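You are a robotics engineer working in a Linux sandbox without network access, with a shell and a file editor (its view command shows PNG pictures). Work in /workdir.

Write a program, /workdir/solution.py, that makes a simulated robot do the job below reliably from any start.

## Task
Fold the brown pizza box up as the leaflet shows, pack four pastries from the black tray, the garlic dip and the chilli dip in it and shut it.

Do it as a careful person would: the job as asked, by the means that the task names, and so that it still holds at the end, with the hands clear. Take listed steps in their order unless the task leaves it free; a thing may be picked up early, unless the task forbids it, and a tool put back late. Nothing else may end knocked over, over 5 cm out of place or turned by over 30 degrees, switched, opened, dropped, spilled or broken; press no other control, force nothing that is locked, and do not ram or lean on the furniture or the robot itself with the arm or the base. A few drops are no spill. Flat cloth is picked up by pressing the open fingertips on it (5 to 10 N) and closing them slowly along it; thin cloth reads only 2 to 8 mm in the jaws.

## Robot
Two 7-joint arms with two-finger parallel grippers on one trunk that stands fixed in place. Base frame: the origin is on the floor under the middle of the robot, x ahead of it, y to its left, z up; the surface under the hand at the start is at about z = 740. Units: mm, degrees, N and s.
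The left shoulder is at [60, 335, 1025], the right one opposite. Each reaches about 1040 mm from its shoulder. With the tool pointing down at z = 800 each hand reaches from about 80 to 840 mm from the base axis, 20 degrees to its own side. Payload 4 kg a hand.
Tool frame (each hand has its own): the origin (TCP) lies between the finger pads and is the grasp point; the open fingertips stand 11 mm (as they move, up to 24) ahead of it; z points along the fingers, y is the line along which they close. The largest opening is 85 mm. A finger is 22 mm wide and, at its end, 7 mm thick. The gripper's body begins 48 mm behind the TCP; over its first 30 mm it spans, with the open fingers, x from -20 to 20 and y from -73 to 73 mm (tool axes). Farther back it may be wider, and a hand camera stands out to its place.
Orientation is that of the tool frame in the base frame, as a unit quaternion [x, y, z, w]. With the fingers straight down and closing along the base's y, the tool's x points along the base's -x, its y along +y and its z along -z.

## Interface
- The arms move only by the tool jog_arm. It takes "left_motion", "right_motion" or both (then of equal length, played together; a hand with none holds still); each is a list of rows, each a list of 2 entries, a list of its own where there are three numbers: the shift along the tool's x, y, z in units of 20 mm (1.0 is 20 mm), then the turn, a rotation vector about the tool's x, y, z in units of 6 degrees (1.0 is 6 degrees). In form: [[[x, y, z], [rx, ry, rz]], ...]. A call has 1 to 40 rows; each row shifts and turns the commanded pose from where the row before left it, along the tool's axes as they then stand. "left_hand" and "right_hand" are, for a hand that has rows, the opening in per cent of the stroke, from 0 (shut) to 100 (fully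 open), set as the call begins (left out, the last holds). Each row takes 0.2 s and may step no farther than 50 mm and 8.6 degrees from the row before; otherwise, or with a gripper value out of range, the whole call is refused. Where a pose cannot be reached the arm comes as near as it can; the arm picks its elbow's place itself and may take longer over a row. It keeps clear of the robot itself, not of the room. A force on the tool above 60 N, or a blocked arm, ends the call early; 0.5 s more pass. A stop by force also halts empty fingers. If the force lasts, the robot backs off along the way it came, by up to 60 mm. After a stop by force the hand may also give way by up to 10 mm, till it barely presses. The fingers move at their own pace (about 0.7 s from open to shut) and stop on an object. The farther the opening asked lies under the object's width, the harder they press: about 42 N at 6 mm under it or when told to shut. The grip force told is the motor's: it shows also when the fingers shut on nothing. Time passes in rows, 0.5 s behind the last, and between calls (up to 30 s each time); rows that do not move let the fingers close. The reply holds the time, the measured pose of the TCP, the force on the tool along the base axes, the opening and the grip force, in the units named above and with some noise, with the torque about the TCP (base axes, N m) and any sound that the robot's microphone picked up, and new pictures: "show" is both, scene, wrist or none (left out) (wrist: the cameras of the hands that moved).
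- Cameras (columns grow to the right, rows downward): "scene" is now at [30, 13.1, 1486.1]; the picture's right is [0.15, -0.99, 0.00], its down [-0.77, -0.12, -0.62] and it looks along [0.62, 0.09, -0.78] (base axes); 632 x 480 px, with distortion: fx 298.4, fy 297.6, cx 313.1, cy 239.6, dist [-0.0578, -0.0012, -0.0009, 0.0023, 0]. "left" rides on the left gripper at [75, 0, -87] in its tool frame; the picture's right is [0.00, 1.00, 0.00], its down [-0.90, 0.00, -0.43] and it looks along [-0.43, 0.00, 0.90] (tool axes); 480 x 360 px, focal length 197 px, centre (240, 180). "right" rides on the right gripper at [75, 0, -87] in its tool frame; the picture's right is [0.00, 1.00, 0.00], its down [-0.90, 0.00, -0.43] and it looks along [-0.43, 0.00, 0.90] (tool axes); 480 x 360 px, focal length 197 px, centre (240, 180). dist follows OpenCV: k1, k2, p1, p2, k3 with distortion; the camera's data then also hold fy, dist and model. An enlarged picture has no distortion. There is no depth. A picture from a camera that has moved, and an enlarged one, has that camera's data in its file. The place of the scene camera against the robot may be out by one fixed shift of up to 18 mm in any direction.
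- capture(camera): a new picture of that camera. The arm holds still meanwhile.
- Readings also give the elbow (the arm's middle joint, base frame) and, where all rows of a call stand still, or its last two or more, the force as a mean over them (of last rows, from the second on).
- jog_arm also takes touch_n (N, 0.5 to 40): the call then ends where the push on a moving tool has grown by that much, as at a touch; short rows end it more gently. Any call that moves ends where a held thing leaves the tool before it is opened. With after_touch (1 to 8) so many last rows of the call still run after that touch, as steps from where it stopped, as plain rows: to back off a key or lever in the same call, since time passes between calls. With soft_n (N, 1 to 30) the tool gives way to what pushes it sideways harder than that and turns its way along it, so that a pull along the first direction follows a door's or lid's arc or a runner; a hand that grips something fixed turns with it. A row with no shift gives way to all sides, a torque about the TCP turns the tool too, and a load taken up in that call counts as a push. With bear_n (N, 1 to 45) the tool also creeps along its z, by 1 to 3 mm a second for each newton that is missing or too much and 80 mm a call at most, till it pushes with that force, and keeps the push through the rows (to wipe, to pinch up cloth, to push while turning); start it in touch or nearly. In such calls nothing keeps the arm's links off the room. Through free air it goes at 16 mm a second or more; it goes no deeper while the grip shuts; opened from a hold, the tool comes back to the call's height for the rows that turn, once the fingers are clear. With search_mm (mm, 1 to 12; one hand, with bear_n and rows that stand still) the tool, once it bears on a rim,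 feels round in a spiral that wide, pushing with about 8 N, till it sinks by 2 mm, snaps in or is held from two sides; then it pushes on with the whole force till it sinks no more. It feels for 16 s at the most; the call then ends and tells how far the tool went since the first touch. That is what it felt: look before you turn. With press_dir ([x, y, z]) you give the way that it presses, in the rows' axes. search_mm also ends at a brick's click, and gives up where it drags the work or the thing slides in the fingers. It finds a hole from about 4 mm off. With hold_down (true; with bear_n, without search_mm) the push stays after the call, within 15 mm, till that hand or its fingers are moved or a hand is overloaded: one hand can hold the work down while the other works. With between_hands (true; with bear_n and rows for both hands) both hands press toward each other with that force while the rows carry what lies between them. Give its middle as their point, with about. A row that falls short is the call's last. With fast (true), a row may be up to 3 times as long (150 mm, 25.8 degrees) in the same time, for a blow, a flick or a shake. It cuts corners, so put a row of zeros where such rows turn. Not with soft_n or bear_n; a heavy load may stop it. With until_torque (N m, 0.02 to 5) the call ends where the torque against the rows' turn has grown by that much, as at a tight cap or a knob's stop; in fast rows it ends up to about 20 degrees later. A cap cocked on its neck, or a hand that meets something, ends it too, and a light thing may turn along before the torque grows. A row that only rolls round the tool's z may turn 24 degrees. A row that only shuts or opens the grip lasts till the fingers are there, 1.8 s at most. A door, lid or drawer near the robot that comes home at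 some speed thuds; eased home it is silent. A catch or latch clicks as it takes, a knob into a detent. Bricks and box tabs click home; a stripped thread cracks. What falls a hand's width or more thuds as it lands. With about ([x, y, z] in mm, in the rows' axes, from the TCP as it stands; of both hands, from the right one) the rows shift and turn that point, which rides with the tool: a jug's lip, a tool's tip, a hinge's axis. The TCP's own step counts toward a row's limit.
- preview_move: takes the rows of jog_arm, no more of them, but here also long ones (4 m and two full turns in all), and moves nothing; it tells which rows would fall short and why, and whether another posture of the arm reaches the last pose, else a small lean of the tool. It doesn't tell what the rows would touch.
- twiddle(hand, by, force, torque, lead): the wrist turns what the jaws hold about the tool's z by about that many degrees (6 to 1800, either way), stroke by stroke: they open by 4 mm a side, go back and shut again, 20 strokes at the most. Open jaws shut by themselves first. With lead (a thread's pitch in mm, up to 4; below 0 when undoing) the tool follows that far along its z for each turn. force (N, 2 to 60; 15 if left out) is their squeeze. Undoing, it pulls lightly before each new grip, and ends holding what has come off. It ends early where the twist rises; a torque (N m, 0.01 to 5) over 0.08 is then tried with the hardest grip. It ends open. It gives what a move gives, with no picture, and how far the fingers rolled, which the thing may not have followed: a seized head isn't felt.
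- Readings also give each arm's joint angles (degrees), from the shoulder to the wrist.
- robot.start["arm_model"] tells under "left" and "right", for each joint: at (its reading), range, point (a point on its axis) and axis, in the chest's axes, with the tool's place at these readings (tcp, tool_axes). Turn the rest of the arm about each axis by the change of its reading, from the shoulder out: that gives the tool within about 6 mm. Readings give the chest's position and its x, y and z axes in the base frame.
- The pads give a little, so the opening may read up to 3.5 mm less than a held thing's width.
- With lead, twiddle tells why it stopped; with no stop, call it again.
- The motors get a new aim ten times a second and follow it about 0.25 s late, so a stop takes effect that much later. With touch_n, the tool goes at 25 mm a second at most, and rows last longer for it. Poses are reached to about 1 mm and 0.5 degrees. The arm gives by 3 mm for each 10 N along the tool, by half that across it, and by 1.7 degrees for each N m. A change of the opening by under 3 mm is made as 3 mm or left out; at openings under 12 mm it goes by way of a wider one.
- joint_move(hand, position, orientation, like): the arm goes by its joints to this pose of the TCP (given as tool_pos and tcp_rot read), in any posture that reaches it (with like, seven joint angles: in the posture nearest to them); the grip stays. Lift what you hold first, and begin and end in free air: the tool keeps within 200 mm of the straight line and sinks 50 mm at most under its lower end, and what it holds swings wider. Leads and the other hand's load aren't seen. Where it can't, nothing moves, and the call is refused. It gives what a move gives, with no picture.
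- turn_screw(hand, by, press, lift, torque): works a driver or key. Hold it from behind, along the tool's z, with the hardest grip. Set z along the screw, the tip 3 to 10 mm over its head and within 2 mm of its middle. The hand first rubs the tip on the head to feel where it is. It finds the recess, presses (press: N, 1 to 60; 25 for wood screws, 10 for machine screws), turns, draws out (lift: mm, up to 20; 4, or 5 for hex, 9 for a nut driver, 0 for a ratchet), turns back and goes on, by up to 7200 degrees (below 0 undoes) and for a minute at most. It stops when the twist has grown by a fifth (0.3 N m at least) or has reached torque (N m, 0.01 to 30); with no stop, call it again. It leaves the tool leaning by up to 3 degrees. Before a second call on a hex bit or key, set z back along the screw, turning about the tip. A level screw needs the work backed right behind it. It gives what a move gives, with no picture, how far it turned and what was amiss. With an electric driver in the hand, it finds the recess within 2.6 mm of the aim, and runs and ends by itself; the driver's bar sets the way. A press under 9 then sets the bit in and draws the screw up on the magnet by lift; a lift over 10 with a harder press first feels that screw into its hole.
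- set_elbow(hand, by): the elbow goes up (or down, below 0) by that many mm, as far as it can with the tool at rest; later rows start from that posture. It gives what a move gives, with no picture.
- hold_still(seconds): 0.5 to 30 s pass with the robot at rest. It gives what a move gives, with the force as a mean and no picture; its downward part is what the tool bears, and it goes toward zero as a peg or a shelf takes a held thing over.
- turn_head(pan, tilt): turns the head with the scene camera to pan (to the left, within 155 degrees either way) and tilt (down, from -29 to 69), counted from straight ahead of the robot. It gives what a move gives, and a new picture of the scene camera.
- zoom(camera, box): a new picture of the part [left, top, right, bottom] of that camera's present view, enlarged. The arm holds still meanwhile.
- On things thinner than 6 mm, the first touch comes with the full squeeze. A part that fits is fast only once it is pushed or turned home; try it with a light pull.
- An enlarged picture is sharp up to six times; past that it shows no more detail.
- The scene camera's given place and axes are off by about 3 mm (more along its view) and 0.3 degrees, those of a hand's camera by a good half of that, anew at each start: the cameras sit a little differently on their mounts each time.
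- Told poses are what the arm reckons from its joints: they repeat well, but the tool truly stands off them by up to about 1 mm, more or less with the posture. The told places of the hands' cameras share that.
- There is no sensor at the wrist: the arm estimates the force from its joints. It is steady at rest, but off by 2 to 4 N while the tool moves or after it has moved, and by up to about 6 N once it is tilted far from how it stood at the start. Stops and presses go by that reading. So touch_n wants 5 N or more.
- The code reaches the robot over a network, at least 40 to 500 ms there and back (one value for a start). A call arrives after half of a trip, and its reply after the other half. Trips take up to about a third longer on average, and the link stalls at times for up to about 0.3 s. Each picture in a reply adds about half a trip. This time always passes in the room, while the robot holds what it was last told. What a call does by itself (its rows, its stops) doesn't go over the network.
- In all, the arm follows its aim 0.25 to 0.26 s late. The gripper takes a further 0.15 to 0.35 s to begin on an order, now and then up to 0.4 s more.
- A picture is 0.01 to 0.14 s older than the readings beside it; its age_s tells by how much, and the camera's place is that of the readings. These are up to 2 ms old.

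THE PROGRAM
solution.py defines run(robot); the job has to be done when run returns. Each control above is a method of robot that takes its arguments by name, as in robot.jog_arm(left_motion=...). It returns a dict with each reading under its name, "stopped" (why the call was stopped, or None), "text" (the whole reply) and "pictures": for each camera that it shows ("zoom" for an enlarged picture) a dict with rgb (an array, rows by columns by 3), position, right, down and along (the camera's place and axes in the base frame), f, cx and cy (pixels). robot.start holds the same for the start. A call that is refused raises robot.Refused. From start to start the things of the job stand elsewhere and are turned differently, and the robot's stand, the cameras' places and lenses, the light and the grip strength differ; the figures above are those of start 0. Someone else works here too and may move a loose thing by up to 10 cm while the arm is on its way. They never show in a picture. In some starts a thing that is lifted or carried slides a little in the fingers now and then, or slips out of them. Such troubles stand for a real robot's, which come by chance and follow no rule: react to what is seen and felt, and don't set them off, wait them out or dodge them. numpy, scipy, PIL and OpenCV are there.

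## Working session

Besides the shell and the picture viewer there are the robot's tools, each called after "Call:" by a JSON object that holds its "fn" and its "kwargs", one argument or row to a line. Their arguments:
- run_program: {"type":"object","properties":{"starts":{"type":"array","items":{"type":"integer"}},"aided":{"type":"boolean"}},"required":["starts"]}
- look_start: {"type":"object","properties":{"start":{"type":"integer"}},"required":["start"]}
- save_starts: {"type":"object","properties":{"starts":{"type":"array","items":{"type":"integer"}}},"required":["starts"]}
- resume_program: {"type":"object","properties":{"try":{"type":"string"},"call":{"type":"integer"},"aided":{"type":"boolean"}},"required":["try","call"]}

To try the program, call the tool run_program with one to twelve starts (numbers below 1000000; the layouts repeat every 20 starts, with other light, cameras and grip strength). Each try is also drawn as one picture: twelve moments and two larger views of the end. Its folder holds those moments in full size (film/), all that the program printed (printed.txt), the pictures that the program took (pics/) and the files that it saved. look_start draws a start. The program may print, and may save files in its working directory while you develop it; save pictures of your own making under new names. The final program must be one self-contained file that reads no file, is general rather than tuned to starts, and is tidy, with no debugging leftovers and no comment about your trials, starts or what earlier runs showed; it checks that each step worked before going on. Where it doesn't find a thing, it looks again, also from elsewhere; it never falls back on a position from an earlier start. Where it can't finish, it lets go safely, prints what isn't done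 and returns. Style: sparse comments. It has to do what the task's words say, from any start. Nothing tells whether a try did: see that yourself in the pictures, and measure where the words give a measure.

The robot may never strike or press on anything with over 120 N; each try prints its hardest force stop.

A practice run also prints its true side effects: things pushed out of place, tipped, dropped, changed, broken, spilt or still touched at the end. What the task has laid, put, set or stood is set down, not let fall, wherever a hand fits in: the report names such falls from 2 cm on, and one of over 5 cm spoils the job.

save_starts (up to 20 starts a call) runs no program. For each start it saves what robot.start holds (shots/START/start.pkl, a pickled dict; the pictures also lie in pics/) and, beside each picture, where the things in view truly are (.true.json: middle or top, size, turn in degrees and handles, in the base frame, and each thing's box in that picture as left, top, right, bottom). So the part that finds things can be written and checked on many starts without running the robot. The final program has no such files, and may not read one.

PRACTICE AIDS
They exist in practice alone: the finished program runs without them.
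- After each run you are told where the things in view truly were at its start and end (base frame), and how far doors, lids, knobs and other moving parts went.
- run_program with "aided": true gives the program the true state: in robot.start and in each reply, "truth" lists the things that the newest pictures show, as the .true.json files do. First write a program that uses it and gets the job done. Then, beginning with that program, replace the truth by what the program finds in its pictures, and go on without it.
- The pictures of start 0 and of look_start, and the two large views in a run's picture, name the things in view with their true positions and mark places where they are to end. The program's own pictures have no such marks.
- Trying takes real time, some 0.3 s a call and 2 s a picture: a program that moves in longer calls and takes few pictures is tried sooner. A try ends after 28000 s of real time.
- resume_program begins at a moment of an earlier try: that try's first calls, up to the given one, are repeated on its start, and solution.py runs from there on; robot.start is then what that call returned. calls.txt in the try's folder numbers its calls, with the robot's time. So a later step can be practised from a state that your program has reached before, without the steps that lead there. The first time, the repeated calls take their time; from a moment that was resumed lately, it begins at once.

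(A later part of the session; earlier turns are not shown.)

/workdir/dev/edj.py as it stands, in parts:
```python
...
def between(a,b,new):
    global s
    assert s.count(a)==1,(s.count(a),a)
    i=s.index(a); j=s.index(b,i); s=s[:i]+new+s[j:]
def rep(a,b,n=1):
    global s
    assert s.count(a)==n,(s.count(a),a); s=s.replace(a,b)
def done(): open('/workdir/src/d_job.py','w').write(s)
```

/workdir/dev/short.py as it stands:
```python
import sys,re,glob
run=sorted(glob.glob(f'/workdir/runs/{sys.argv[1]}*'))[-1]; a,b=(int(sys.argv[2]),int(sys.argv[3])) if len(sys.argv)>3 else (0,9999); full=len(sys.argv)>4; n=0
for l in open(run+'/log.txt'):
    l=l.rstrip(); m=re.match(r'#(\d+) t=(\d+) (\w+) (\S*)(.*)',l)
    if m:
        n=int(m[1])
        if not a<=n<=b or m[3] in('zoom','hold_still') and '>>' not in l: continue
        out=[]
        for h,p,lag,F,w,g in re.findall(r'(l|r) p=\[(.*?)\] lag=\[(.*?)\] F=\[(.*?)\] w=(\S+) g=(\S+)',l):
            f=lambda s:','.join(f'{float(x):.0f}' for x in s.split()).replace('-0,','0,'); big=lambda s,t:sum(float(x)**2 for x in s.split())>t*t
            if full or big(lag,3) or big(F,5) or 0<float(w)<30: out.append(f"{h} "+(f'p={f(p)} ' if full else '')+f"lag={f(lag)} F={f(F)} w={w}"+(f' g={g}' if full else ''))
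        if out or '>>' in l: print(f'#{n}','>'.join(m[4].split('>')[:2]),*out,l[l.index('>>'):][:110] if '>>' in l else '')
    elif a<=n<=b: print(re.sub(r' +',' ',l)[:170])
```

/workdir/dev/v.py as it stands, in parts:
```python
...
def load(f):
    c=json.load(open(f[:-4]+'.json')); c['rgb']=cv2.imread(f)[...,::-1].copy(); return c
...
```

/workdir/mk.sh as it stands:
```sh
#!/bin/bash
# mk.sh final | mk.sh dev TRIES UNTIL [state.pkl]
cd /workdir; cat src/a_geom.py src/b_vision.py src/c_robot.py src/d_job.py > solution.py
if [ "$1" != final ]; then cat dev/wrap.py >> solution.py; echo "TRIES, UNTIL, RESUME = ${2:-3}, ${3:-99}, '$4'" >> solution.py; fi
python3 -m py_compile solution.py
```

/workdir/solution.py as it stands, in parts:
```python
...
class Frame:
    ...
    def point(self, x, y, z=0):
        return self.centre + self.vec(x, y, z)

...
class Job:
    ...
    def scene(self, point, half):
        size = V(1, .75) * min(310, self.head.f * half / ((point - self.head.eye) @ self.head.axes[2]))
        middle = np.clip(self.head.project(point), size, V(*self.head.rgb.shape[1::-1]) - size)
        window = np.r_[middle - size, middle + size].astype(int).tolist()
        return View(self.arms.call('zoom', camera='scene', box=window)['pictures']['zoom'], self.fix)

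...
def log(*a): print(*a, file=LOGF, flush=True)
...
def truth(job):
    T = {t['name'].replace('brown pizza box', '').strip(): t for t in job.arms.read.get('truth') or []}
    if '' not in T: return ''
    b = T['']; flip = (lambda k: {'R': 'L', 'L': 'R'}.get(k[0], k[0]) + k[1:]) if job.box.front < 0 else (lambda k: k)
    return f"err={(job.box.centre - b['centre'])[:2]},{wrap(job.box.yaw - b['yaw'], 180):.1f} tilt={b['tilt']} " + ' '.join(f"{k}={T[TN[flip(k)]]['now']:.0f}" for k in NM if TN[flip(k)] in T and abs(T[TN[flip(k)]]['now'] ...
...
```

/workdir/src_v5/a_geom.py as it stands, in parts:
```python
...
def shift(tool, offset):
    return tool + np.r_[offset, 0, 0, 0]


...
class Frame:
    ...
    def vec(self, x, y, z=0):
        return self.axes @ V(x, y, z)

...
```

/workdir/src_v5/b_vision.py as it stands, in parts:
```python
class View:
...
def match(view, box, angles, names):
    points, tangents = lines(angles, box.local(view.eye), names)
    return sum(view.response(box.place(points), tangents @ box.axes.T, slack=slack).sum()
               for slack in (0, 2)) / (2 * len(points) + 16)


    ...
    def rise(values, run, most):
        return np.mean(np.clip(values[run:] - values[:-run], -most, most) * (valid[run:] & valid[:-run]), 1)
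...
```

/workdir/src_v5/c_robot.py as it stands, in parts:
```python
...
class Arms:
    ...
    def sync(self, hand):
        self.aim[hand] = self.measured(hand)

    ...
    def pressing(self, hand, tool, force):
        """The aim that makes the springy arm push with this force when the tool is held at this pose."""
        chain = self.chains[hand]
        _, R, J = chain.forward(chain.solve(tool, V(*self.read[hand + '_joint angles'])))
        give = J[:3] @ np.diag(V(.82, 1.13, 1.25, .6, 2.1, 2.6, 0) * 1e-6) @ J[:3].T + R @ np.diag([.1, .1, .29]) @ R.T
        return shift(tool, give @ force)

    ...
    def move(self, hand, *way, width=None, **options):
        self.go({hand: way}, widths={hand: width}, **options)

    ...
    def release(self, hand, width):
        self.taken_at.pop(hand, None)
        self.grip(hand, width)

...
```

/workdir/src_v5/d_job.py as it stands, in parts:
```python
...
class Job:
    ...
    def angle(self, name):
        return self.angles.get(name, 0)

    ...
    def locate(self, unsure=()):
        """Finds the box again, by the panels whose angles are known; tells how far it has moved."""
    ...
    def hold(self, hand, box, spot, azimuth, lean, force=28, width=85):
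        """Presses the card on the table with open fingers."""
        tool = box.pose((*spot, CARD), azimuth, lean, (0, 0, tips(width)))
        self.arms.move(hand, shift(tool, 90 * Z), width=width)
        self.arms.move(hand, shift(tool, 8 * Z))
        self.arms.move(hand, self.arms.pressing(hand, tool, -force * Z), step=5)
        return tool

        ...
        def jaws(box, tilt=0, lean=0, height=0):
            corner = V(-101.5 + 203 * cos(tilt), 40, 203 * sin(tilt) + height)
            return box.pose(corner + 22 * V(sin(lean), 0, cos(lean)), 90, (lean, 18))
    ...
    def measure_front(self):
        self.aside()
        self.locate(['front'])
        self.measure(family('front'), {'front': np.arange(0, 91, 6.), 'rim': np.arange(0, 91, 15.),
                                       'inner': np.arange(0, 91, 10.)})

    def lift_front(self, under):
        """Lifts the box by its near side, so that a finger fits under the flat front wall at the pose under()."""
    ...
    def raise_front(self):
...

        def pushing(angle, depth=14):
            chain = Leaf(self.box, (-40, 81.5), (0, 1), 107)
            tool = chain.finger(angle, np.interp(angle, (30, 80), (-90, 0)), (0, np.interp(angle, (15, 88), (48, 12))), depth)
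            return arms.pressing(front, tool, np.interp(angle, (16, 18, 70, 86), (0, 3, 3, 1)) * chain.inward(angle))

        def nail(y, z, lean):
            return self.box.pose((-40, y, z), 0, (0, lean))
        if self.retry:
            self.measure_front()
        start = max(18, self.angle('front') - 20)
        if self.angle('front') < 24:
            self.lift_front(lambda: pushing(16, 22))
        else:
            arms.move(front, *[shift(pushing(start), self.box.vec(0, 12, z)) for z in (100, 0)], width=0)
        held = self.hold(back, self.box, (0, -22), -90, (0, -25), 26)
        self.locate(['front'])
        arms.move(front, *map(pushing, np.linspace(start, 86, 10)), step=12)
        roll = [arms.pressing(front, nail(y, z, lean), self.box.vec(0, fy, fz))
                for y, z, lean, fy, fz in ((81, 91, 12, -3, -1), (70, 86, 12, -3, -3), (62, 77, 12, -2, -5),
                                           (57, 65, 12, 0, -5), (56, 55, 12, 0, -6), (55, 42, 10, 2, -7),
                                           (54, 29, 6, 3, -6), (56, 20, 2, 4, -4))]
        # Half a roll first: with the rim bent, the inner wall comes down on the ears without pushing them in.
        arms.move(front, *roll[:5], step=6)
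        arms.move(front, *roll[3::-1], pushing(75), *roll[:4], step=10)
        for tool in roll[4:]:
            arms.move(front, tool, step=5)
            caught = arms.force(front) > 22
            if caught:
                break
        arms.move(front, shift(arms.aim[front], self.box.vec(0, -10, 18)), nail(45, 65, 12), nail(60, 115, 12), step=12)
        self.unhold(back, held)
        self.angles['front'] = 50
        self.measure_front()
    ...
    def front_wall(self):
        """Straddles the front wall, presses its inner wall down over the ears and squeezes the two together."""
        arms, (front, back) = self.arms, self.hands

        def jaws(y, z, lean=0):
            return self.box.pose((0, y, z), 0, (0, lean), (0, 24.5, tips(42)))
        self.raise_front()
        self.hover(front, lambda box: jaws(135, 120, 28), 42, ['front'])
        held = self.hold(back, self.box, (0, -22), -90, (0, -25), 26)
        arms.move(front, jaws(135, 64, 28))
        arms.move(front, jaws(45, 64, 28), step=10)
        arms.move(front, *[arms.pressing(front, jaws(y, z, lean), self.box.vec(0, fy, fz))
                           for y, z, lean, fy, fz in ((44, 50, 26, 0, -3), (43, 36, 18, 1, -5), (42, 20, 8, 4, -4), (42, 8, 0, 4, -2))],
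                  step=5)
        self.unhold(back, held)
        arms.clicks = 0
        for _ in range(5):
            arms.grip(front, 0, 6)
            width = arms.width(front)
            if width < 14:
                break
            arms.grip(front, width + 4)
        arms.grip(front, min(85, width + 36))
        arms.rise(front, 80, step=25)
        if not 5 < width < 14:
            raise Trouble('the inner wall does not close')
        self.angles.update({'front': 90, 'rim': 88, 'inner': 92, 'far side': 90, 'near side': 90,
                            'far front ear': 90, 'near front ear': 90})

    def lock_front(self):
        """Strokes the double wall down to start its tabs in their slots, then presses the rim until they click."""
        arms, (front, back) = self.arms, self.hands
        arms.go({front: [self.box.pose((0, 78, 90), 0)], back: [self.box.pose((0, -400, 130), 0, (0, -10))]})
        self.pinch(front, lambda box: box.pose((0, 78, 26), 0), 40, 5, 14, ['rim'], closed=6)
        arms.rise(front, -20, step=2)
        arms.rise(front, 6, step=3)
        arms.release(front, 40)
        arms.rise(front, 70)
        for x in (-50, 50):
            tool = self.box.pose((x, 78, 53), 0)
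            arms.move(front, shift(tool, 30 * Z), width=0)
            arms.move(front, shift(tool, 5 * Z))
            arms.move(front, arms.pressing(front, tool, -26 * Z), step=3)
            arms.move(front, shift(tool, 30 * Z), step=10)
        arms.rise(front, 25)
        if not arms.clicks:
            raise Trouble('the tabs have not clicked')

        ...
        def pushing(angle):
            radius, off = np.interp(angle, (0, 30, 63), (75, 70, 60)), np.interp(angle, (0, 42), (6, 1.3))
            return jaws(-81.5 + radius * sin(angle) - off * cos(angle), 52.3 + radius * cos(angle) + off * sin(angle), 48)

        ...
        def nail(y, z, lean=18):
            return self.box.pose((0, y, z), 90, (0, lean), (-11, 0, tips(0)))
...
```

```bash
cd /workdir; python3 dev/tr.py 081 111 190 | sed -e 's/err=[^ ]* *[^ ]*\],[^ ]* //' -e 's/[RL]be=[0-9]* //g' | cut -c1-150; grep "LOC\|EST" runs/081*/log.txt | cut -c1-150
```

```text
#112 1161 l 455,196,773,-89,-1,46 lag=-1,2,-0 F=1,3,-2 w=0.0 | err=[-1.2 -7. ],-0.1 Rs=87 Ls=84 fw=14 wt=8 iw=7
#114 1161 l 455,191,788,-89,-1,43 lag=-1,1,-0 F=-1,3,-3 w=0.0 | err=[-1.2 -7. ],-0.1 Rs=86 Rfe=71 fw=20 wt=9 iw=8
#116 1161 l 455,185,800,-84,-1,39 lag=0,1,0 F=0,1,-2 w=0.0 | err=[-1.2 -7. ],-0.1 Rs=83 Rfe=72 fw=27 wt=9 iw=8
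#118 1161 l 455,177,812,-70,-1,35 lag=0,2,0 F=-1,4,0 w=0.0 | err=[-1.2 -7. ],-0.1 Rs=81 Rfe=74 fw=36 wt=8 iw=8
#120 1161 l 455,167,823,-56,0,32 lag=-1,1,-1 F=-1,2,-1 w=0.0 | err=[-1.2 -7. ],-0.1 Rs=79 Rfe=76 fw=44 wt=8 iw=7
#122 1161 l 455,156,833,-43,0,28 lag=0,1,0 F=-2,4,-1 w=0.0 | err=[-1.2 -7. ],-0.1 Rs=78 Rfe=79 fw=53 wt=8 iw=7
#124 1161 l 455,142,842,-29,0,24 lag=0,1,0 F=0,2,-1 w=0.0 | err=[-1.2 -7. ],-0.1 Rs=78 Rfe=82 fw=62 wt=7 iw=6
#126 1161 l 456,128,849,-16,0,20 lag=0,1,-0 F=1,0,-1 w=0.0 | err=[-1.2 -7. ],-0.1 Rs=78 Rfe=84 fw=71 wt=7 iw=6
#128 1161 l 456,113,854,-2,0,17 lag=0,2,0 F=0,2,-2 w=0.0 | err=[-1.2 -7. ],-0.1 Rs=78 Rfe=86 fw=78 wt=6 iw=6
#130 1161 l 456,99,857,1,0,13 lag=0,1,0 F=0,3,-1 w=0.0 | err=[-1.2 -7. ],-0.1 Rs=78 Rfe=88 fw=86 wt=6 iw=6
#132 1167 l 456,83,854,1,0,12 lag=0,2,0 F=2,5,0 w=0.0 | err=[-1.2 -7. ],-0.1 Rs=78 Rfe=92 fw=91 wt=11 iw=9
#134 1167 l 456,72,848,1,0,12 lag=0,1,2 F=1,4,5 w=0.0 | err=[-1.2 -7. ],-0.1 Rs=78 Rfe=100 fw=92 wt=19 iw=13
#136 1167 l 456,65,838,1,0,12 lag=1,0,3 F=-1,3,7 w=0.0 | err=[-1.2 -7. ],-0.1 Rs=78 Rfe=100 fw=92 wt=36 iw=13
#138 1167 l 456,61,826,1,0,12 lag=1,-1,4 F=0,1,10 w=0.0 | err=[-1.2 -7. ],-0.1 Rs=82 Rfe=101 fw=92 wt=56 iw=13
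#140 1167 l 456,60,815,1,0,12 lag=1,-1,3 F=2,-1,6 w=0.0 | err=[-1.2 -7. ],-0.1 Rs=88 Rfe=96 fw=89 wt=80 iw=12
#142 1168 l 456,61,826,1,0,12 lag=0,0,1 F=1,0,1 w=0.0 | err=[-1.2 -7. ],-0.1 Rs=88 Rfe=90 fw=88 wt=69 iw=7
#144 1168 l 456,65,838,1,0,12 lag=0,0,1 F=-1,2,1 w=0.0 | err=[-1.2 -7. ],-0.1 Rs=88 Rfe=89 fw=87 wt=55 iw=4
#146 1168 l 456,72,848,1,0,12 lag=0,0,0 F=-1,2,-2 w=0.0 | err=[-1.2 -7. ],-0.1 Rs=88 Rfe=89 fw=80 wt=52 iw=4
#148 1168 l 456,83,854,1,0,12 lag=1,0,0 F=-2,0,1 w=0.0 | err=[-1.2 -7. ],-0.1 Rs=88 Rfe=88 fw=73 wt=49 iw=3
#150 1168 l 456,120,852,-8,0,18 lag=0,0,0 F=1,-1,-0 w=0.0 | err=[-1.2 -7. ],-0.1 Rs=88 Rfe=86 fw=56 wt=44 iw=2
#152 1168 l 456,83,854,1,0,12 lag=1,0,1 F=1,3,0 w=0.0 | err=[-1.2 -7. ],-0.1 Rs=87 Rfe=88 fw=74 wt=49 iw=2
#154 1168 l 456,72,848,1,0,12 lag=0,1,1 F=2,1,1 w=0.0 | err=[-1.2 -7. ],-0.1 Rs=87 Rfe=88 fw=77 wt=56 iw=4
#156 1168 l 456,65,838,1,0,12 lag=1,0,1 F=2,2,3 w=0.0 | err=[-1.2 -7. ],-0.1 Rs=87 Rfe=88 fw=79 wt=66 iw=6
#158 1168 l 456,61,826,1,0,12 lag=0,0,1 F=0,0,4 w=0.0 | err=[-1.2 -7. ],-0.1 Rs=87 Rfe=88 fw=79 wt=80 iw=8
#160 1170 l 456,60,815,1,0,12 lag=0,-1,3 F=0,-1,6 w=0.0 | err=[-1.2 -7. ],-0.1 Rs=89 Rfe=89 fw=80 wt=91 iw=10
#162 1170 l 456,59,802,1,0,10 lag=1,-1,6 F=-1,0,12 w=0.0 | err=[-1.2 -7. ],-0.1 Rs=90 Rfe=89 fw=82 wt=77 iw=44
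#164 1170 l 456,57,789,1,0,6 lag=0,-2,2 F=1,-2,6 w=0.0 | err=[-1.2 -7. ],-0.1 Rs=90 Rfe=90 fw=88 wt=96 iw=48
#166 1170 l 456,58,782,1,0,2 lag=1,-3,2 F=1,-4,6 w=0.0 | err=[-1.2 -7. ],-0.1 Rs=90 Rfe=90 fw=89 wt=97 iw=56
#168 1174 l 457,48,800,1,0,2 lag=0,0,0 F=-2,-1,1 w=0.0 | err=[-1.2 -7. ],-0.1 Rs=90 Rfe=89 fw=86 wt=85 iw=41
#170 1174 l 457,48,829,1,0,12 lag=-1,0,-0 F=-1,-1,-1 w=0.0 | err=[-1.2 -7. ],-0.1 Rs=90 Rfe=87 fw=51 wt=53 iw=27
#172 1174 l 457,63,879,1,0,12 lag=0,1,-0 F=0,0,0 w=0.0 | err=[-1.2 -7. ],-0.1 Rs=90 Ls=90 Rfe=87 wt=53 iw=27
#174 1175 r 497,-22,752,-89,0,-25 lag=0,0,5 F=0,-2,6 w=85.6 | err=[-2.2 -7. ],-0.1 Rs=90 Ls=90 Rfe=87 wt=53 iw=27
#176 1175 r 497,-22,755,-89,0,-25 lag=0,0,2 F=2,-1,1 w=85.2 | err=[-1.2 -7. ],-0.1 Rs=90 Ls=90 Rfe=87 wt=53 iw=27
#178 1175 r 497,-22,758,-89,0,-25 lag=0,0,2 F=0,0,-1 w=84.9 | err=[-1.2 -7. ],-0.1 Rs=90 Ls=90 Rfe=87 wt=53 iw=27
#180 1175 r 497,-22,772,-89,0,-25 lag=0,0,1 F=2,0,-1 w=84.9 | err=[-1.2 -7. ],-0.1 Rs=90 Ls=90 Rfe=87 wt=53 iw=27
#182 1175 r 497,-22,852,-89,0,-25 lag=0,0,1 F=0,-1,-1 w=84.9 | err=[-1.2 -7. ],-0.1 Rs=90 Rfe=87 fw=51 wt=53 iw=27
   LOC [496.8   4.2],1.0 moved=1 score=0.64 err=[-1.2 -5.8],-0.0 tilt=0 Rs=83 Rfe=71 Rbe=85
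   LOC [497.8  -1. ],0.9 moved=5 score=0.43 err=[-1.2 -7. ],-0.1 tilt=0 Rs=87 Ls=84 Rbe=85 Lbe=81 fw=11 wt=6 iw=5
   LOC [497.2  -2. ],1.2 moved=2 score=0.27 err=[-1.8 -8. ],0.2 tilt=0 Rfe=87 Lfe=87 fw=51 wt=53 iw=27
   EST Rs=81 Ls=83 Rfe=68 Lfe=74 Rbe=86 Lbe=82 fw=42 wt=60 iw=80 clicks 0 edge 347.0
```

```bash
cd /workdir && python3 dev/short.py 080_start239 126 144 full | cut -c1-150; python3 dev/short.py 080_start236 126 150 full | grep -v "^ LOC" | cut -c1-150 | head -24; ls runs/080_start239/pics | sed -n 1,200p | tr '\n' ' ' | cut -c1-900
```

```text
#126 front_wall:1189>hold:919 r p=497,-24,760,-89,0,-25 lag=0,0,1 F=0,-1,0 w=84.9 g=0.0 
#127 front_wall:1189>hold:920 r p=493,-27,736,-89,0,-25 lag=3,4,20 F=-2,-1,32 w=85.6 g=2.2 
#128 front_wall:1190 l p=493,169,812,1,0,28 lag=-1,0,0 F=0,1,1 w=41.5 g=0.0 
#129 front_wall:1191 l p=495,79,812,1,0,28 lag=-1,2,-0 F=0,2,0 w=41.9 g=1.5 
#130 front_wall:1192 l p=495,72,769,1,0,0 lag=-1,1,0 F=-1,-1,1 w=41.9 g=1.5 
#131 front_wall:1195>unhold:924 r p=497,-24,852,-89,0,-25 lag=0,0,0 F=0,0,-1 w=84.9 g=0.0 
#132 front_wall:1198 l p=495,72,769,1,0,0 lag=-1,1,-1 F=1,1,0 w=41.5 g=31.4 
#133 front_wall:1202 l p=495,72,769,1,0,0 lag=0,0,-0 F=0,0,0 w=51.5 g=10.5 
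#134 front_wall:1198 l p=495,72,769,1,0,0 lag=0,0,-0 F=0,1,1 w=51.5 g=15.2 
#135 front_wall:1202 l p=495,72,769,1,0,0 lag=0,2,-0 F=0,0,2 w=55.2 g=0.1 
#136 front_wall:1198 l p=495,72,769,1,0,0 lag=-1,1,-0 F=0,0,2 w=49.6 g=17.9 
#137 front_wall:1202 l p=495,72,769,1,0,0 lag=-1,1,0 F=0,0,2 w=56.4 g=2.7 
#138 front_wall:1198 l p=495,72,769,1,0,0 lag=0,1,0 F=0,-1,2 w=46.8 g=18.3 
#139 front_wall:1202 l p=495,72,769,1,0,0 lag=0,1,-1 F=0,-1,2 w=54.2 g=4.1 
#140 front_wall:1198 l p=495,72,769,1,0,0 lag=-1,1,-0 F=-1,-1,-0 w=46.5 g=18.7 
#141 front_wall:1202 l p=495,72,769,1,0,0 lag=-1,1,0 F=-1,-1,1 w=53.9 g=3.9 
#142 front_wall:1203 l p=495,72,769,1,0,0 lag=-1,1,-0 F=0,-1,0 w=82.8 g=0.1 
#143 front_wall:1204 l p=495,72,849,1,0,0 lag=0,1,-0 F=-1,2,1 w=82.8 g=0.0 
TROUBLE the inner wall does not close ['front_wall:1206']
 EST Rs=81 Ls=83 Rfe=68 Lfe=74 Rbe=86 Lbe=82 fw=48 wt=15 iw=70 clicks 0 edge 347.0
#144  r p=497,-43,893,-89,0,-25 lag=0,0,1 F=-1,-1,-1 w=84.9 g=0.2 
#126 front_wall:1187>raise_front:1177 l p=557,261,878,0,0,10 lag=0,-1,0 F=-1,1,2 w=0.0 g=18.5 r p=562,-349,878,-90,0,-10 lag=0,1,0 F=-1,0,1 w=84.8 g=0
#128 front_wall:1188>hover:910 l p=566,216,868,-1,0,28 lag=0,0,1 F=-1,1,0 w=41.9 g=0.1 
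#130 front_wall:1189>hold:918 r p=564,23,842,-91,0,-25 lag=1,-1,1 F=0,1,1 w=84.8 g=0.0 
#131 front_wall:1189>hold:919 r p=564,23,760,-91,0,-25 lag=0,0,0 F=-2,0,0 w=84.8 g=0.0 
#132 front_wall:1189>hold:920 r p=559,20,733,-91,0,-25 lag=5,3,24 F=-5,-2,35 w=85.7 g=1.6 
#133 front_wall:1190 l p=566,217,812,-1,0,28 lag=-1,-1,1 F=-1,0,2 w=41.9 g=0.1 
#134 front_wall:1191 l p=565,127,812,-1,0,28 lag=-1,1,1 F=0,4,1 w=42.5 g=1.0 
#135 front_wall:1192 l p=565,119,769,-1,0,0 lag=-2,-2,1 F=-1,0,2 w=42.8 g=2.0 
#136 front_wall:1195>unhold:924 r p=564,23,852,-91,0,-25 lag=0,0,0 F=-1,0,1 w=84.8 g=0.2 
#137 front_wall:1198 l p=565,119,769,-1,0,0 lag=-1,0,-0 F=-2,1,2 w=9.2 g=23.1 
#138 front_wall:1203 l p=565,119,769,-1,0,0 lag=-1,0,0 F=-2,1,2 w=45.2 g=0.0 
#139 front_wall:1204 l p=565,119,849,-1,0,0 lag=-1,0,1 F=0,0,0 w=45.2 g=0.1 
 EST Rs=90 Ls=90 Rfe=90 Lfe=90 Rbe=86 Lbe=84 fw=90 wt=88 iw=92 clicks 0 edge 399.0
=== 5 lock the tabs from call 139
#140 lock_front:1213 l p=565,128,854,-1,0,0 lag=-2,0,-0 F=-1,0,2 w=45.2 g=0.1 r p=560,-355,894,-1,0,-10 lag=0,0,1 F=0,1,-0 w=84.8 g=0.0 
#141 lock_front:1214>pinch:928 l p=565,128,860,-1,0,0 lag=-1,0,-0 F=-1,0,0 w=40.3 g=0.1 
#143 lock_front:1214>pinch:928 l p=559,120,860,0,0,0 lag=-1,0,-0 F=-1,0,2 w=40.3 g=0.1 
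#145 lock_front:1214>pinch:930 l p=559,120,790,0,0,0 lag=-1,0,-0 F=-2,1,2 w=40.3 g=0.0 
#146 lock_front:1214>pinch:931 l p=559,120,790,0,0,0 lag=-1,0,0 F=-2,1,1 w=9.5 g=14.6 
#147 lock_front:1215 l p=559,120,770,0,0,0 lag=2,-1,8 F=-2,3,14 w=9.5 g=8.4 >> heard: click, click
#148 lock_front:1216 l p=559,120,776,0,0,0 lag=0,-1,2 F=-1,1,4 w=9.5 g=8.1 
#149 lock_front:1217 l p=559,120,776,0,0,0 lag=-1,0,-0 F=-1,0,0 w=40.0 g=0.0 
#150 lock_front:1218 l p=559,120,846,0,0,0 lag=-1,0,0 F=0,0,0 w=40.0 g=0.0 
000_left.json 000_left.png 000_right.json 000_right.png 000_scene.json 000_scene.png 005_scene.json 005_scene.png 006_zoom.json 006_zoom.png 007_zoom.json 007_zoom.png 009_zoom.json 009_zoom.png 012_zoom.json 012_zoom.png 013_zoom.json 013_zoom.png 016_zoom.json 016_zoom.png 017_zoom.json 017_zoom.png 019_zoom.json 019_zoom.png 027_zoom.json 027_zoom.png 037_zoom.json 037_zoom.png 047_zoom.json 047_zoom.png 051_zoom.json 051_zoom.png 056_zoom.json 056_zoom.png 075_zoom.json 075_zoom.png 089_zoom.json 089_zoom.png 091_zoom.json 091_zoom.png 109_zoom.json 109_zoom.png 125_zoom.json 125_zoom.png 129_zoom.json 129_zoom.png 142_zoom.json 142_zoom.png 155_zoom.json 155_zoom.png 157_zoom.json 157_zoom.png 185_zoom.json 185_zoom.png 190_zoom.json 190_zoom.png 203_zoom.json 203_zoom.png 205_zoom.json 205_zoom.png 232_zoom.json 232_zoom.png 233_zoom.json 233_zoom.png 239_zoom.json 239_zoom.png 251
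```

```bash
cd /workdir && cat dev/k1.py | head -30; sed -n 112,122p runs/080_start239/calls.txt | cut -c1-120; python3 dev/short.py 080_start239 108 120 full | cut -c1-140
```

```text
def st(job, tag):
    arms, h = job.arms, job.hands[0]
    T = {t['name'].replace('brown pizza box', '').strip(): t for t in arms.read.get('truth') or []}
    log('ST', tag, f'w={arms.width(h)} g={arms.squeeze(h)} F={job.box.axes.T @ V(*arms.read[h + "_force"])} tip={job.box.local(drawn_back(arms.measured(h), -tips(arms.width(h)))[:3])}',
        *[f"{k}={T[TN[k]]['now']}" for k in ('fw', 'wt', 'iw', 'Rfe', 'Lfe', 'Rs', 'Ls') if TN[k] in T], 'clicks', arms.clicks)
def lock_front(self):
    arms, (front, back) = self.arms, self.hands
    arms.go({front: [self.box.pose((0, 78, 90), 0)], back: [self.box.pose((0, -400, 130), 0, (0, -10))]}, widths={front: 40})
    self.locate(['rim']); st(self, 'start')
    def at(y, z, lean=0): return self.box.pose((0, y, z), 0, (0, lean))
    arms.move(front, at(78, 22), step=20); st(self, 'down')
    arms.grip(front, 6, 5); st(self, 'pinch')
    for z in (18, 14, 10, 6, 3):
        arms.move(front, at(78, z), step=2); st(self, z)
    arms.move(front, at(78, 12), width=30); st(self, 'open')
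    arms.rise(front, 70)
Job.lock_front = lock_front
112 285.7 s jog_arm
113 289.2 s jog_arm
114 294.3 s jog_arm
115 295.6 s jog_arm
116 296.8 s jog_arm
117 298.1 s jog_arm
118 299.2 s jog_arm
119 301.9 s jog_arm
120 303.8 s jog_arm
121 307.2 s jog_arm
122 307.4 s zoom
#108 front_wall:1187>raise_front:1159 r p=497,-22,842,-89,0,-25 lag=0,1,1 F=0,0,-1 w=84.9 g=0.0 
#109 front_wall:1187>raise_front:1159 r p=497,-22,760,-89,0,-25 lag=0,0,1 F=2,-1,2 w=85.2 g=0.4 
#110 front_wall:1187>raise_front:1159 r p=493,-25,736,-89,0,-25 lag=3,3,20 F=1,0,36 w=85.6 g=2.6 
 LOC [497.5 2.5],1.0 moved=2 score=0.39 err=[-1.5 -4.5],-0.0 tilt=0 Rs=87 Ls=84 Rbe=85 Lbe=81 fw=11 wt=6 iw=5
#112 front_wall:1187>raise_front:1161 l p=456,103,857,1,0,13 lag=0,1,0 F=-2,4,-1 w=0.0 g=31.2 
#113 front_wall:1187>raise_front:1167 l p=456,63,815,1,0,12 lag=1,-2,6 F=0,2,12 w=0.0 g=31.5 
#114 front_wall:1187>raise_front:1168 l p=456,64,826,1,0,12 lag=0,0,3 F=0,1,6 w=0.0 g=28.9 
#115 front_wall:1187>raise_front:1170 l p=456,63,815,1,0,12 lag=0,-1,5 F=-1,0,10 w=0.0 g=31.2 
#116 front_wall:1187>raise_front:1170 l p=456,63,802,1,0,10 lag=0,-2,4 F=0,-4,9 w=0.0 g=31.3 
#117 front_wall:1187>raise_front:1170 l p=456,61,789,1,0,6 lag=0,-2,2 F=0,-3,8 w=0.0 g=31.3 
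#118 front_wall:1187>raise_front:1170 l p=456,62,782,1,0,2 lag=0,-2,3 F=1,-4,7 w=0.0 g=31.4 
#119 front_wall:1187>raise_front:1174 l p=456,67,879,1,0,12 lag=0,1,0 F=-3,-1,1 w=0.0 g=31.9 
#120 front_wall:1187>raise_front:1175 r p=497,-22,852,-89,0,-25 lag=-1,0,0 F=1,-1,-2 w=84.9 g=0.0 
```

```bash
cd /workdir && cat > dev/peek.py <<'E'

def peek(self):
    self.scene(self.box.point(0, 70, 40), 110); log('   TRUE', truth(self))
Job.front_wall = peek
E
./mk.sh dev 1 5 /workdir/runs/080_start239/state4.pkl && cat dev/peek.py >> solution.py
```

```text
(no output)
```

Call:
{"fn": "resume_program", "kwargs": {
  "try": "080_start239",
  "call": 113,
  "aided": true
}}

```text
start 239: the program ran to its end; ended at 290 s after 1 calls; force stops 0; side effects: pz box is still touched; pz box inner is still touched; picture: runs/082_start239/film.png
truly, at the start (base frame, mm): brown pizza box middle [547.0, 7.0, 741.0], turned 164.0 degrees; pastry middle [432.0, 323.0, 755.0], turned -110.0 degrees; brown pizza box inside top [546.0, 5.0, 743.0], turned 164.0 degrees; pastry middle [497.0, 305.0, 755.0], turned -107.0 degrees; pastry middle [628.0, 269.0, 755.0], turned -101.0 degrees; pastry middle [563.0, 287.0, 755.0], turned -104.0 degrees; garlic dip middle [486.0, -518.0, 756.0], turned -164.0 degrees; chilli dip middle [461.0, -432.0, 756.0], turned -164.0 degrees; brown pizza box right front ear middle [455.0, 146.0, 741.0], turned to -0.0 degrees (shut 90.0, open 0.0); brown pizza box inner wall middle [593.0, 165.0, 741.0], turned to -0.0 degrees (shut 90.0, open 0.0); black tray middle [530.0, 296.0, 745.0], turned -105.0 degrees; brown pizza box wall top middle [585.0, 137.0, 741.0], turned to -0.0 degrees (shut 90.0, open 0.0); brown pizza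 box front wall middle [577.0, 110.0, 741.0], turned to -0.0 degrees (shut 90.0, open 0.0); brown pizza box lid middle [488.0, -194.0, 741.0], turned to 0.0 degrees (shut 90.0, open 0.0); brown pizza box back wall middle [517.0, -96.0, 741.0], turned to -0.0 degrees (shut 90.0, open 0.0); brown pizza box left lid wing middle [599.0, -230.0, 741.0], turned to 0.0 degrees (shut 90.0, open 0.0)
truly, at the end (base frame, mm): brown pizza box middle [499.0, 7.0, 741.0], turned -179.0 degrees; pastry middle [432.0, 323.0, 755.0], turned -110.0 degrees; brown pizza box inside top [499.0, 5.0, 743.0], turned -179.0 degrees; pastry middle [497.0, 305.0, 755.0], turned -107.0 degrees; pastry middle [628.0, 269.0, 755.0], turned -101.0 degrees; pastry middle [563.0, 287.0, 755.0], turned -104.0 degrees; garlic dip middle [486.0, -518.0, 756.0], turned -164.0 degrees; chilli dip middle [461.0, -432.0, 756.0], turned -164.0 degrees; brown pizza box inner wall middle [498.0, 58.0, 796.0], turned to 61.4 degrees (shut 90.0, open 0.0); brown pizza box wall top middle [498.0, 85.0, 795.0], turned to 33.3 degrees (shut 90.0, open 0.0); brown pizza box right front ear middle [421.0, 81.0, 771.0], turned to 94.9 degrees (shut 90.0, open 0.0); brown pizza box front wall middle [498.0, 88.0, 767.0], turned to 91.0 degrees (shut 90.0, open 0.0); brown pizza box back wall middle [501.0, -101.0, 742.0], turned to 1.7 degrees (shut 90.0, open 0.0); brown pizza box right back ear middle [423.0, -75.0, 771.0], turned to 85.1 degrees (shut 90.0, open 0.0); brown pizza box left back ear middle [577.0, -75.0, 771.0], turned to 81.4 degrees (shut 90.0, open 0.0); brown pizza box right side middle [393.0, 5.0, 767.0], turned to 80.6 degrees (shut 90.0, open 0.0)
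truly, parts that move: brown pizza box right front ear turns from 90 (shut) to 0 (open) degrees: -0 at the start, -0 to 94.9 on the way, 94.9 at the end; brown pizza box inner wall turns from 90 (shut) to 0 (open) degrees: -0 at the start, -0 to 61.4 on the way, 61.4 at the end; brown pizza box wall top turns from 90 (shut) to 0 (open) degrees: -0 at the start, -0.3 to 33.3 on the way, 33.3 at the end; brown pizza box front wall turns from 90 (shut) to 0 (open) degrees: -0 at the start, -0 to 91 on the way, 91 at the end; brown pizza box lid turns from 90 (shut) to 0 (open) degrees: 0 at the start, -0.8 to 0 on the way, -0.8 at the end; brown pizza box back wall turns from 90 (shut) to 0 (open) degrees: -0 at the start, -0 to 4.9 on the way, 1.7 at the end; brown pizza box left lid wing turns from 90 (shut) to 0 (open) degrees: 0 at the start, 0 to 0 on the way, 0 at the end; brown pizza box lid flap turns from 90 (shut) to 0 (open) degrees: 0.2 at the start, 0.2 to 0.2 on the way, 0.2 at the end
```

```bash
cd /workdir && cat > dev/errs.py <<'E'
import glob,re,pickle,sys,numpy as np
for run in sorted(sum([glob.glob(f'/workdir/runs/{p}_start*') for p in sys.argv[1:]],[])):
    try: S=pickle.load(open(run+'/state1.pkl','rb'))
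    except Exception as e: continue
    b=S['box'][1]; step=0; E={}
    for l in open(run+'/log.txt'):
        m=re.match(r'=== (\d+)',l)
        if m: step=int(m[1])
        m=re.match(r'\s+LOC \[\s*(\S+)\s+(\S+?)\s*\],(\S+) .*err=\[\s*(\S+)\s+(\S+?)\s*\],(\S+)',l)
        if m: E.setdefault(step,[]).append([float(x) for x in m.groups()])
    if 1 not in E: continue
    f=E[1][0]; tr=np.array(f[:2])-f[3:5]; s=b['centre'][:2]-tr
    print(run[-12:],f'surv {s[0]:.1f},{s[1]:.1f} first {f[3]},{f[4]} |',' | '.join(f'{k}: '+' '.join(f'{e[4]*b["front"]:.0f}' for e in E[k][:4]) for k in (2,3,4,5,6,11,18) if k in E))
E
python3 dev/errs.py 071 080; sed -n 1,108p src/b_vision.py
```

```text
071_start220 surv -0.5,-1.7 first -0.5,-1.9 | 2: -2 -2 -1 -2 | 3: -1 -2 -2 | 4: -2 -2 -2 -2 | 5: -1 -2 -2 -2 | 6: -1 -1 -0 | 11: 16 -1 | 18: -1 -1
071_start221 surv -0.1,-0.4 first -0.4,-0.7 | 2: -0 -1 -1 0 | 3: 0 0 0 | 4: 0 -1 -1 -1 | 5: 0 | 6: 0 1 32 | 11: 17 1 | 18: 1 1
071_start222 surv 0.5,-0.1 first 0.2,-0.3 | 2: -0 -1 -5 -1 | 3: -1 -2 -4 | 4: -4 -1 -3 -4 | 5: -4 | 6: -2 -2 -1 33 | 11: 12 -1 | 18: -1 -2
071_start223 surv 1.7,-0.6 first 1.5,-0.8 | 2: -98 -112 -124 -132
071_start224 surv 0.6,1.0 first 0.6,0.8 | 2: 1 2 0 0 | 3: 0 2 1 | 4: 1 1 -2 -0 | 5: 0 | 6: 1 1 1 54 | 11: 19 1 | 18: 1 2
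071_start225 surv -0.7,1.8 first -0.9,2.0 | 2: 2 2 2 1 | 3: 1 2 1 | 4: 1 1 0 0 | 5: 1 | 6: 2 2 3 | 11: 19 2 | 18: 2 2
071_start226 surv -0.2,-1.2 first -0.2,-1.7 | 2: -2 -1 -1 -1 | 3: -0 -1 -2 | 4: -2 -2 -1 -1 | 5: -2 | 6: -2 -1 0 | 11: 17 -0 | 18: -0 -0
071_start227 surv -0.5,-0.5 first -0.3,-0.5 | 2: -1 -0 0 -0 | 3: -0 -1 -1 | 4: -1 -0 -0 -0 | 5: -1 -1 -1 -2 | 6: -1 -0 -0 | 11: 17 0 | 18: 0 0
071_start228 surv -0.2,0.5 first -0.2,0.5 | 2: 0 1 0 0 | 3: 0 0 0 | 4: 0 0 0 0 | 5: 0 | 6: 1 0 0 2 | 11: 19 0 | 18: 0 1
071_start229 surv -0.3,-0.9 first -0.3,-0.9 | 2: -2 -1 -3 -3 | 3: -3 -0 -3 -3
080_start223 surv 1.8,-0.3 first 1.6,-0.6 | 2: -0 0 1 1 | 3: 0 -0 -0 | 4: -0 0 -1 -3 | 5: 1 0 | 6: 0 0 0 | 11: 17 -0 | 18: 1 1
080_start229 surv -0.2,-0.8 first -0.5,-1.1 | 2: -1 -1 -1 -0 | 3: -1 -2 -2 | 4: -2 -2 -4 -2 | 5: -3 -3 | 6: -2 -1 -1 6 | 11: 14 -0 | 18: -1 -0
080_start230 surv 0.9,-0.4 first 0.7,-0.4 | 2: 0 1 1 1 | 3: 1 0 0 | 4: 0 -0 -2 -2 | 5: -1 -1 | 6: 1 1 0 45 | 11: 18 0 | 18: -0 1
080_start231 surv -2.0,-1.8 first -1.7,-2.0 | 2: -2 -2 -4 -2 | 3: -1 -2 -2 | 4: -2 -4 -2 -2 | 5: -1 -2 | 6: -1 -1 -0 0 | 11: 17 -1 | 18: -1 -0
080_start232 surv 0.4,1.5 first 0.4,1.2 | 2: 1 1 1 1 | 3: 2 1 1 | 4: 1 0 1 1 | 5: 0 1 | 6: 2 1 2 7 | 11: 20 2 | 18: 2 2
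080_start233 surv -0.9,0.3 first -0.7,0.6 | 2: 2 1 -1 0 | 3: 0 0 -0 | 4: -0 -1 -1 -2 | 5: -0 -0 0 | 6: 0 1 1 34 | 11: 18 1 | 18: 2 3
080_start234 surv -0.2,0.7 first -0.2,0.7 | 2: 0 0 -2 0 | 3: 1 0 -0 | 4: -0 -0 0 0 | 5: -0 -0 1 -0
080_start235 surv 1.1,-0.0 first 1.1,-0.5 | 2: 1 0 -2 -0 | 3: -0 -0 -1 | 4: -0 -0 0 -1 | 5: -0 -1 -0 -0
080_start236 surv -0.2,0.6 first 0.1,0.8 | 2: 1 1 -0 0 | 3: 0 0 0 | 4: 0 1 -1 -0 | 5: -0 -0 | 6: 2 1 2 | 11: 19 0 | 18: 1 1
080_start237 surv -0.3,0.2 first -0.6,0.2 | 2: 2 2 -0 3 | 3: 3 3 0 | 4: 0 0 0 0 | 5: -0 0 0 0
080_start238 surv -0.2,0.0 first 0.0,0.3 | 2: -0 -0 0 -0 | 3: 0 -0 -0 | 4: -1 -0 -0 0 | 5: 0 0 -0 -0
080_start239 surv -2.0,-2.8 first -2.0,-2.8 | 2: -6 -4 -4 -5 | 3: -5 -4 -6 | 4: -6 -4 -5 -5 | 5: -32 -34 -37


class View:
    """A picture without distortion, and maps of its sharp edges in twelve directions."""

    def __init__(self, picture, fix=None):
        self.rgb, self.f, self.middle = picture['rgb'], picture['f'], V(picture['cx'], picture['cy'])
        self.eye, self.axes = V(*picture['position']), V(picture['right'], picture['down'], picture['along'])
        self.maps = {}
        if fix is not None:
            self.correct(fix)

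    def correct(self, fix):
        self.eye, self.axes = fix[0] @ self.eye + fix[1], self.axes @ fix[0].T

    def project(self, points):
        seen = (points - self.eye) @ self.axes.T
        return self.middle + self.f * seen[..., :2] / seen[..., 2:]

    def sample(self, picture, grid):
        uv = self.project(grid).astype(np.float32)
        return cv2.remap(picture, uv[..., 0], uv[..., 1], cv2.INTER_LINEAR).astype(np.float32)

    def plan(self, xs, ys, z=TABLE):
        """The picture laid on a level plane (rows along x, columns along y), and where it is valid."""
        grid = np.stack(np.broadcast_arrays(xs[:, None], ys, z), -1)
        uv = self.project(grid)
        return self.sample(self.rgb, grid), ((uv >= 0) & (uv <= V(*self.rgb.shape[1::-1]) - 1)).all(-1)

    def light(self):
        return np.log(self.rgb[..., 0].astype(np.float32) + 25)

    def edges(self, slack):
        if 0 not in self.maps:
            light, maps = np.log(self.rgb.astype(np.float32) + 25), []
            v, u = np.mgrid[-7:8, -7:8]
            for angle in range(0, 180, 15):
                along, across = u * cos(angle) + v * sin(angle), v * cos(angle) - u * sin(angle)
                kernel = across * np.exp(-(across / .8) ** 2 / 2 - (along / 3) ** 2 / 2)
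                slope = cv2.filter2D(light, -1, (kernel / (kernel * across).sum()).astype(np.float32))
                slope = np.sqrt(cv2.transform(slope * slope, np.ones((1, 3))))
                usual = cv2.GaussianBlur(slope, (0, 0), 3.5)
                maps.append((slope - usual) / (usual + .008))
            self.maps[0] = np.pad(maps, ((0, 0), (1, 1), (1, 1)))
        if slack not in self.maps:
            wide = [cv2.dilate(m, np.ones((2 * slack + 1,) * 2)) for m in self.maps[0]]
            self.maps[slack] = np.array([m - cv2.GaussianBlur(m, (0, 0), 3 + 3 * slack) for m in wide])
        return self.maps[slack]

    def response(self, points, tangents, offsets=np.zeros((1, 3)), slack=0):
        """How strongly an edge shows at each point, for each offset of the points."""
        maps = self.edges(slack)
        run = self.project(points + tangents) - self.project(points)
        way = np.round(heading(run.T) / 15).astype(int) % 12
        uv = np.clip(self.project(points + offsets[:, None]) + 1, 0, V(*maps.shape[:0:-1]) - 1.001)
        if slack:
            u, v = np.moveaxis((uv + .5).astype(int), -1, 0)
            return maps[way, v, u]
        (u, v), (a, b) = np.moveaxis(uv.astype(int), -1, 0), np.moveaxis(uv % 1, -1, 0)
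        return ((maps[way, v, u] * (1 - a) + maps[way, v, u + 1] * a) * (1 - b)
                + (maps[way, v + 1, u] * (1 - a) + maps[way, v + 1, u + 1] * a) * b)


def lines(angles, eye, names):
    """Points and tangents, in the box's frame, of the edges of these panels that the eye can see."""
    placed, points, tangents = folded(angles), [], []
    for name in names:
        R, t = placed[name]
        parent, _, outline = PANELS[name]
        at, out, up = EDGES[name][0] @ R.T + t, EDGES[name][1] @ R.T, R[:, 2]
        sight = eye - R @ outline[0] - t
        skin = np.sign(sight @ up) * up * CARD / 2
        cut_shows = (unit(eye - at) * out).sum(1) > .15
        points += [at + skin, at[cut_shows] - skin]
        tangents += [np.cross(out, up), np.cross(out, up)[cut_shows]]
        if parent and abs(angles.get(name, 0)) > 35:
            at, below = dotted(*outline[:2]) @ R.T + t, placed[parent][0][:, 2]
            inside = min(sight @ up, sight @ below) > 0
            points.append(at + unit(up + below) * CARD / 2 * (1.4 if inside else -1))
            tangents.append(np.tile(unit(at[1] - at[0]), (len(at), 1)))
    points, tangents = np.vstack(points), np.vstack(tangents)
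    rays, visible = unit(eye - points), np.ones(len(points), bool)
    for name, (R, t) in placed.items():
        outline, p, ray = PANELS[name][2], (points - t) @ R, rays @ R
        way = (CARD / 2 - p[:, 2]) / (ray[:, 2] + 1e-9)
        inside = (((p + way[:, None] * ray)[:, None] - outline) * outward(outline)).sum(2).max(1) < 0
        visible &= ~(inside & (way > 0) & (abs(p[:, 2] - CARD / 2) > 1.2 * CARD / 2))
    return points[visible], tangents[visible]


def search(view, box, angles, names, reach, turns, step):
    """The frame, on a grid round this one, that fits the picture best."""
    points, tangents = lines(angles, box.local(view.eye), names)
    offsets = V(*itertools.product(span(reach, step), span(reach, step), [0]))
    slack = int(np.ceil(.5 * step * view.f / norm(view.eye - box.centre)))
    best = (-np.inf, box)
    for turn in turns:
        turned = box.moved(0, 0, turn)
        scores = view.response(turned.place(points), tangents @ turned.axes.T, offsets, slack).mean(1)
        if scores.max() > best[0]:
            best = scores.max(), turned.moved(*offsets[scores.argmax(), :2])
    return best[1]


def refine(view, box, angles, names, depth=False):
    """The nearest best frame and its score; with depth it may also leave the table along the line of sight."""
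    points, tangents = lines(angles, box.local(view.eye), names)
```

```bash
cd /workdir && cat > /tmp/e.py <<'E'
exec(open('/workdir/dev/edj.py').read())
between("""        if self.retry:
            self.measure_front()
        start = max(18""", """        for tool in roll[4:]:""", """
        def raising():
            if self.angle('rim') + self.angle('inner') > 30:
                return [nail(140, 72, 12)]
            return [pushing(angle) for angle in np.linspace(max(18, self.angle('front') - 20), 86, 10)]
        if self.retry:
            self.measure_front()
        if self.angle('front') < 24:
            self.lift_front(lambda: pushing(16, 22))
        else:
            arms.move(front, *[shift(raising()[0], self.box.vec(0, 12, z)) for z in (100, 0)], width=0)
        held = self.hold(back, self.box, (0, -22), -90, (0, -25), 26)
        self.locate(['front'])
        arms.move(front, *raising(), step=12)
        # Pushed low down, the card gives at the rim's crease before it gives at the inner wall's.
        roll = [arms.pressing(front, nail(y, z, lean), self.box.vec(0, fy, fz))
                for y, z, lean, fy, fz in ((94, 72, 12, -1, 0), (78, 72, 12, -6, -3), (70, 68, 12, -5, -6),
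                                           (63, 62, 12, -3, -7), (58, 55, 12, 0, -7), (56, 42, 10, 2, -7),
                                           (55, 29, 6, 3, -6), (57, 20, 2, 4, -4))]
        # Half a roll first: with the rim bent, the inner wall comes down on the ears without pushing them in.
        arms.move(front, *roll[:5], step=6)
        arms.move(front, *roll[3::-1], nail(105, 72, 12), *roll[:4], step=10)
""")
rep("""        arms.move(front, jaws(45, 64, 28), step=10)""", """        arms.move(front, jaws(47, 64, 28), step=10)""")
rep("((44, 50, 26, 0, -3), (43, 36, 18, 1, -5), (42, 20, 8, 4, -4), (42, 8, 0, 4, -2))", "((46, 50, 26, 0, -3), (45, 36, 18, 1, -5), (44, 20, 8, 4, -4), (44, 8, 0, 4, -2))")
rep("""        arms.rise(front, -20, step=2)
        arms.rise(front, 6, step=3)
        arms.release(front, 40)
""", """        arms.rise(front, -20, step=2)
        arms.sync(front)
        arms.release(front, 40)
""")
done()
E
cat dev/edj.py; python3 /tmp/e.py; sed -n 420,464p src/d_job.py; python3 dev/short.py 080_start234 136 175 full | grep -A8 "lock_front:1214>pinch:931" | cut -c1-140 | head -9
```

```text
exec(open('/workdir/dev/ed.py').read())
s=open('/workdir/src/d_job.py').read()
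def between(a,b,new):
    global s
    assert s.count(a)==1,(s.count(a),a)
    i=s.index(a); j=s.index(b,i); s=s[:i]+new+s[j:]
def rep(a,b,n=1):
    global s
    assert s.count(a)==n,(s.count(a),a); s=s.replace(a,b)
def done(): open('/workdir/src/d_job.py','w').write(s)
    def raise_front(self):
        """Raises the front wall and creases its rim and inner wall, with closed fingers: an open one would curl."""
        arms, (front, back) = self.arms, self.hands

        def pushing(angle, depth=14):
            chain = Leaf(self.box, (-40, 81.5), (0, 1), 107)
            tool = chain.finger(angle, np.interp(angle, (30, 80), (-90, 0)), (0, np.interp(angle, (15, 88), (48, 12))), depth)
            return arms.pressing(front, tool, np.interp(angle, (16, 18, 70, 86), (0, 3, 3, 1)) * chain.inward(angle))

        def nail(y, z, lean):
            return self.box.pose((-40, y, z), 0, (0, lean))

        def raising():
            if self.angle('rim') + self.angle('inner') > 30:
                return [nail(140, 72, 12)]
            return [pushing(angle) for angle in np.linspace(max(18, self.angle('front') - 20), 86, 10)]
        if self.retry:
            self.measure_front()
        if self.angle('front') < 24:
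            self.lift_front(lambda: pushing(16, 22))
        else:
            arms.move(front, *[shift(raising()[0], self.box.vec(0, 12, z)) for z in (100, 0)], width=0)
        held = self.hold(back, self.box, (0, -22), -90, (0, -25), 26)
        self.locate(['front'])
        arms.move(front, *raising(), step=12)
        # Pushed low down, the card gives at the rim's crease before it gives at the inner wall's.
        roll = [arms.pressing(front, nail(y, z, lean), self.box.vec(0, fy, fz))
                for y, z, lean, fy, fz in ((94, 72, 12, -1, 0), (78, 72, 12, -6, -3), (70, 68, 12, -5, -6),
                                           (63, 62, 12, -3, -7), (58, 55, 12, 0, -7), (56, 42, 10, 2, -7),
                                           (55, 29, 6, 3, -6), (57, 20, 2, 4, -4))]
        # Half a roll first: with the rim bent, the inner wall comes down on the ears without pushing them in.
        arms.move(front, *roll[:5], step=6)
        arms.move(front, *roll[3::-1], nail(105, 72, 12), *roll[:4], step=10)
        for tool in roll[4:]:
            arms.move(front, tool, step=5)
            caught = arms.force(front) > 22
            if caught:
                break
        arms.move(front, shift(arms.aim[front], self.box.vec(0, -10, 18)), nail(45, 65, 12), nail(60, 115, 12), step=12)
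        self.unhold(back, held)
        self.angles['front'] = 50
        self.measure_front()
        if caught or self.angle('front') < 30 or self.angle('rim') + self.angle('inner') < 50:
            raise Trouble('the front wall has not taken its creases')

#147 lock_front:1214>pinch:931 l p=485,21,790,1,0,0 lag=0,0,0 F=2,1,1 w=9.5 g=29.2 
#148 lock_front:1215 l p=485,21,770,1,0,0 lag=0,0,20 F=-8,8,36 w=9.5 g=28.4 >> heard: click, click
#149 lock_front:1216 l p=485,21,776,1,0,0 lag=0,0,14 F=-5,6,27 w=9.5 g=28.8 
#150 lock_front:1217 l p=485,21,776,1,0,0 lag=0,0,14 F=2,1,2 w=40.3 g=0.0 
TROUBLE a pose was out of reach ['lock_front:1217', 'release:702', 'grip:698', 'move:692', 'go:685']
 EST Rs=90 Ls=90 Rfe=90 Lfe=90 Rbe=86 Lbe=86 fw=90 wt=88 iw=92 clicks 2 edge 298.0
#151  l p=484,21,835,1,0,0 lag=0,0,-13 F=-1,3,1 w=40.3 g=0.1 
#152 lock_front:1213 l p=485,21,854,1,0,0 lag=0,0,-0 F=0,2,-0 w=40.3 g=0.0 r p=491,-461,894,1,0,-10 lag=0,-1,-0 F=1,0,2 w=84.7 g=0.0 
#153 lock_front:1214>pinch:928 l p=485,21,860,1,0,0 lag=0,0,-0 F=0,2,1 w=40.3 g=0.1 
```

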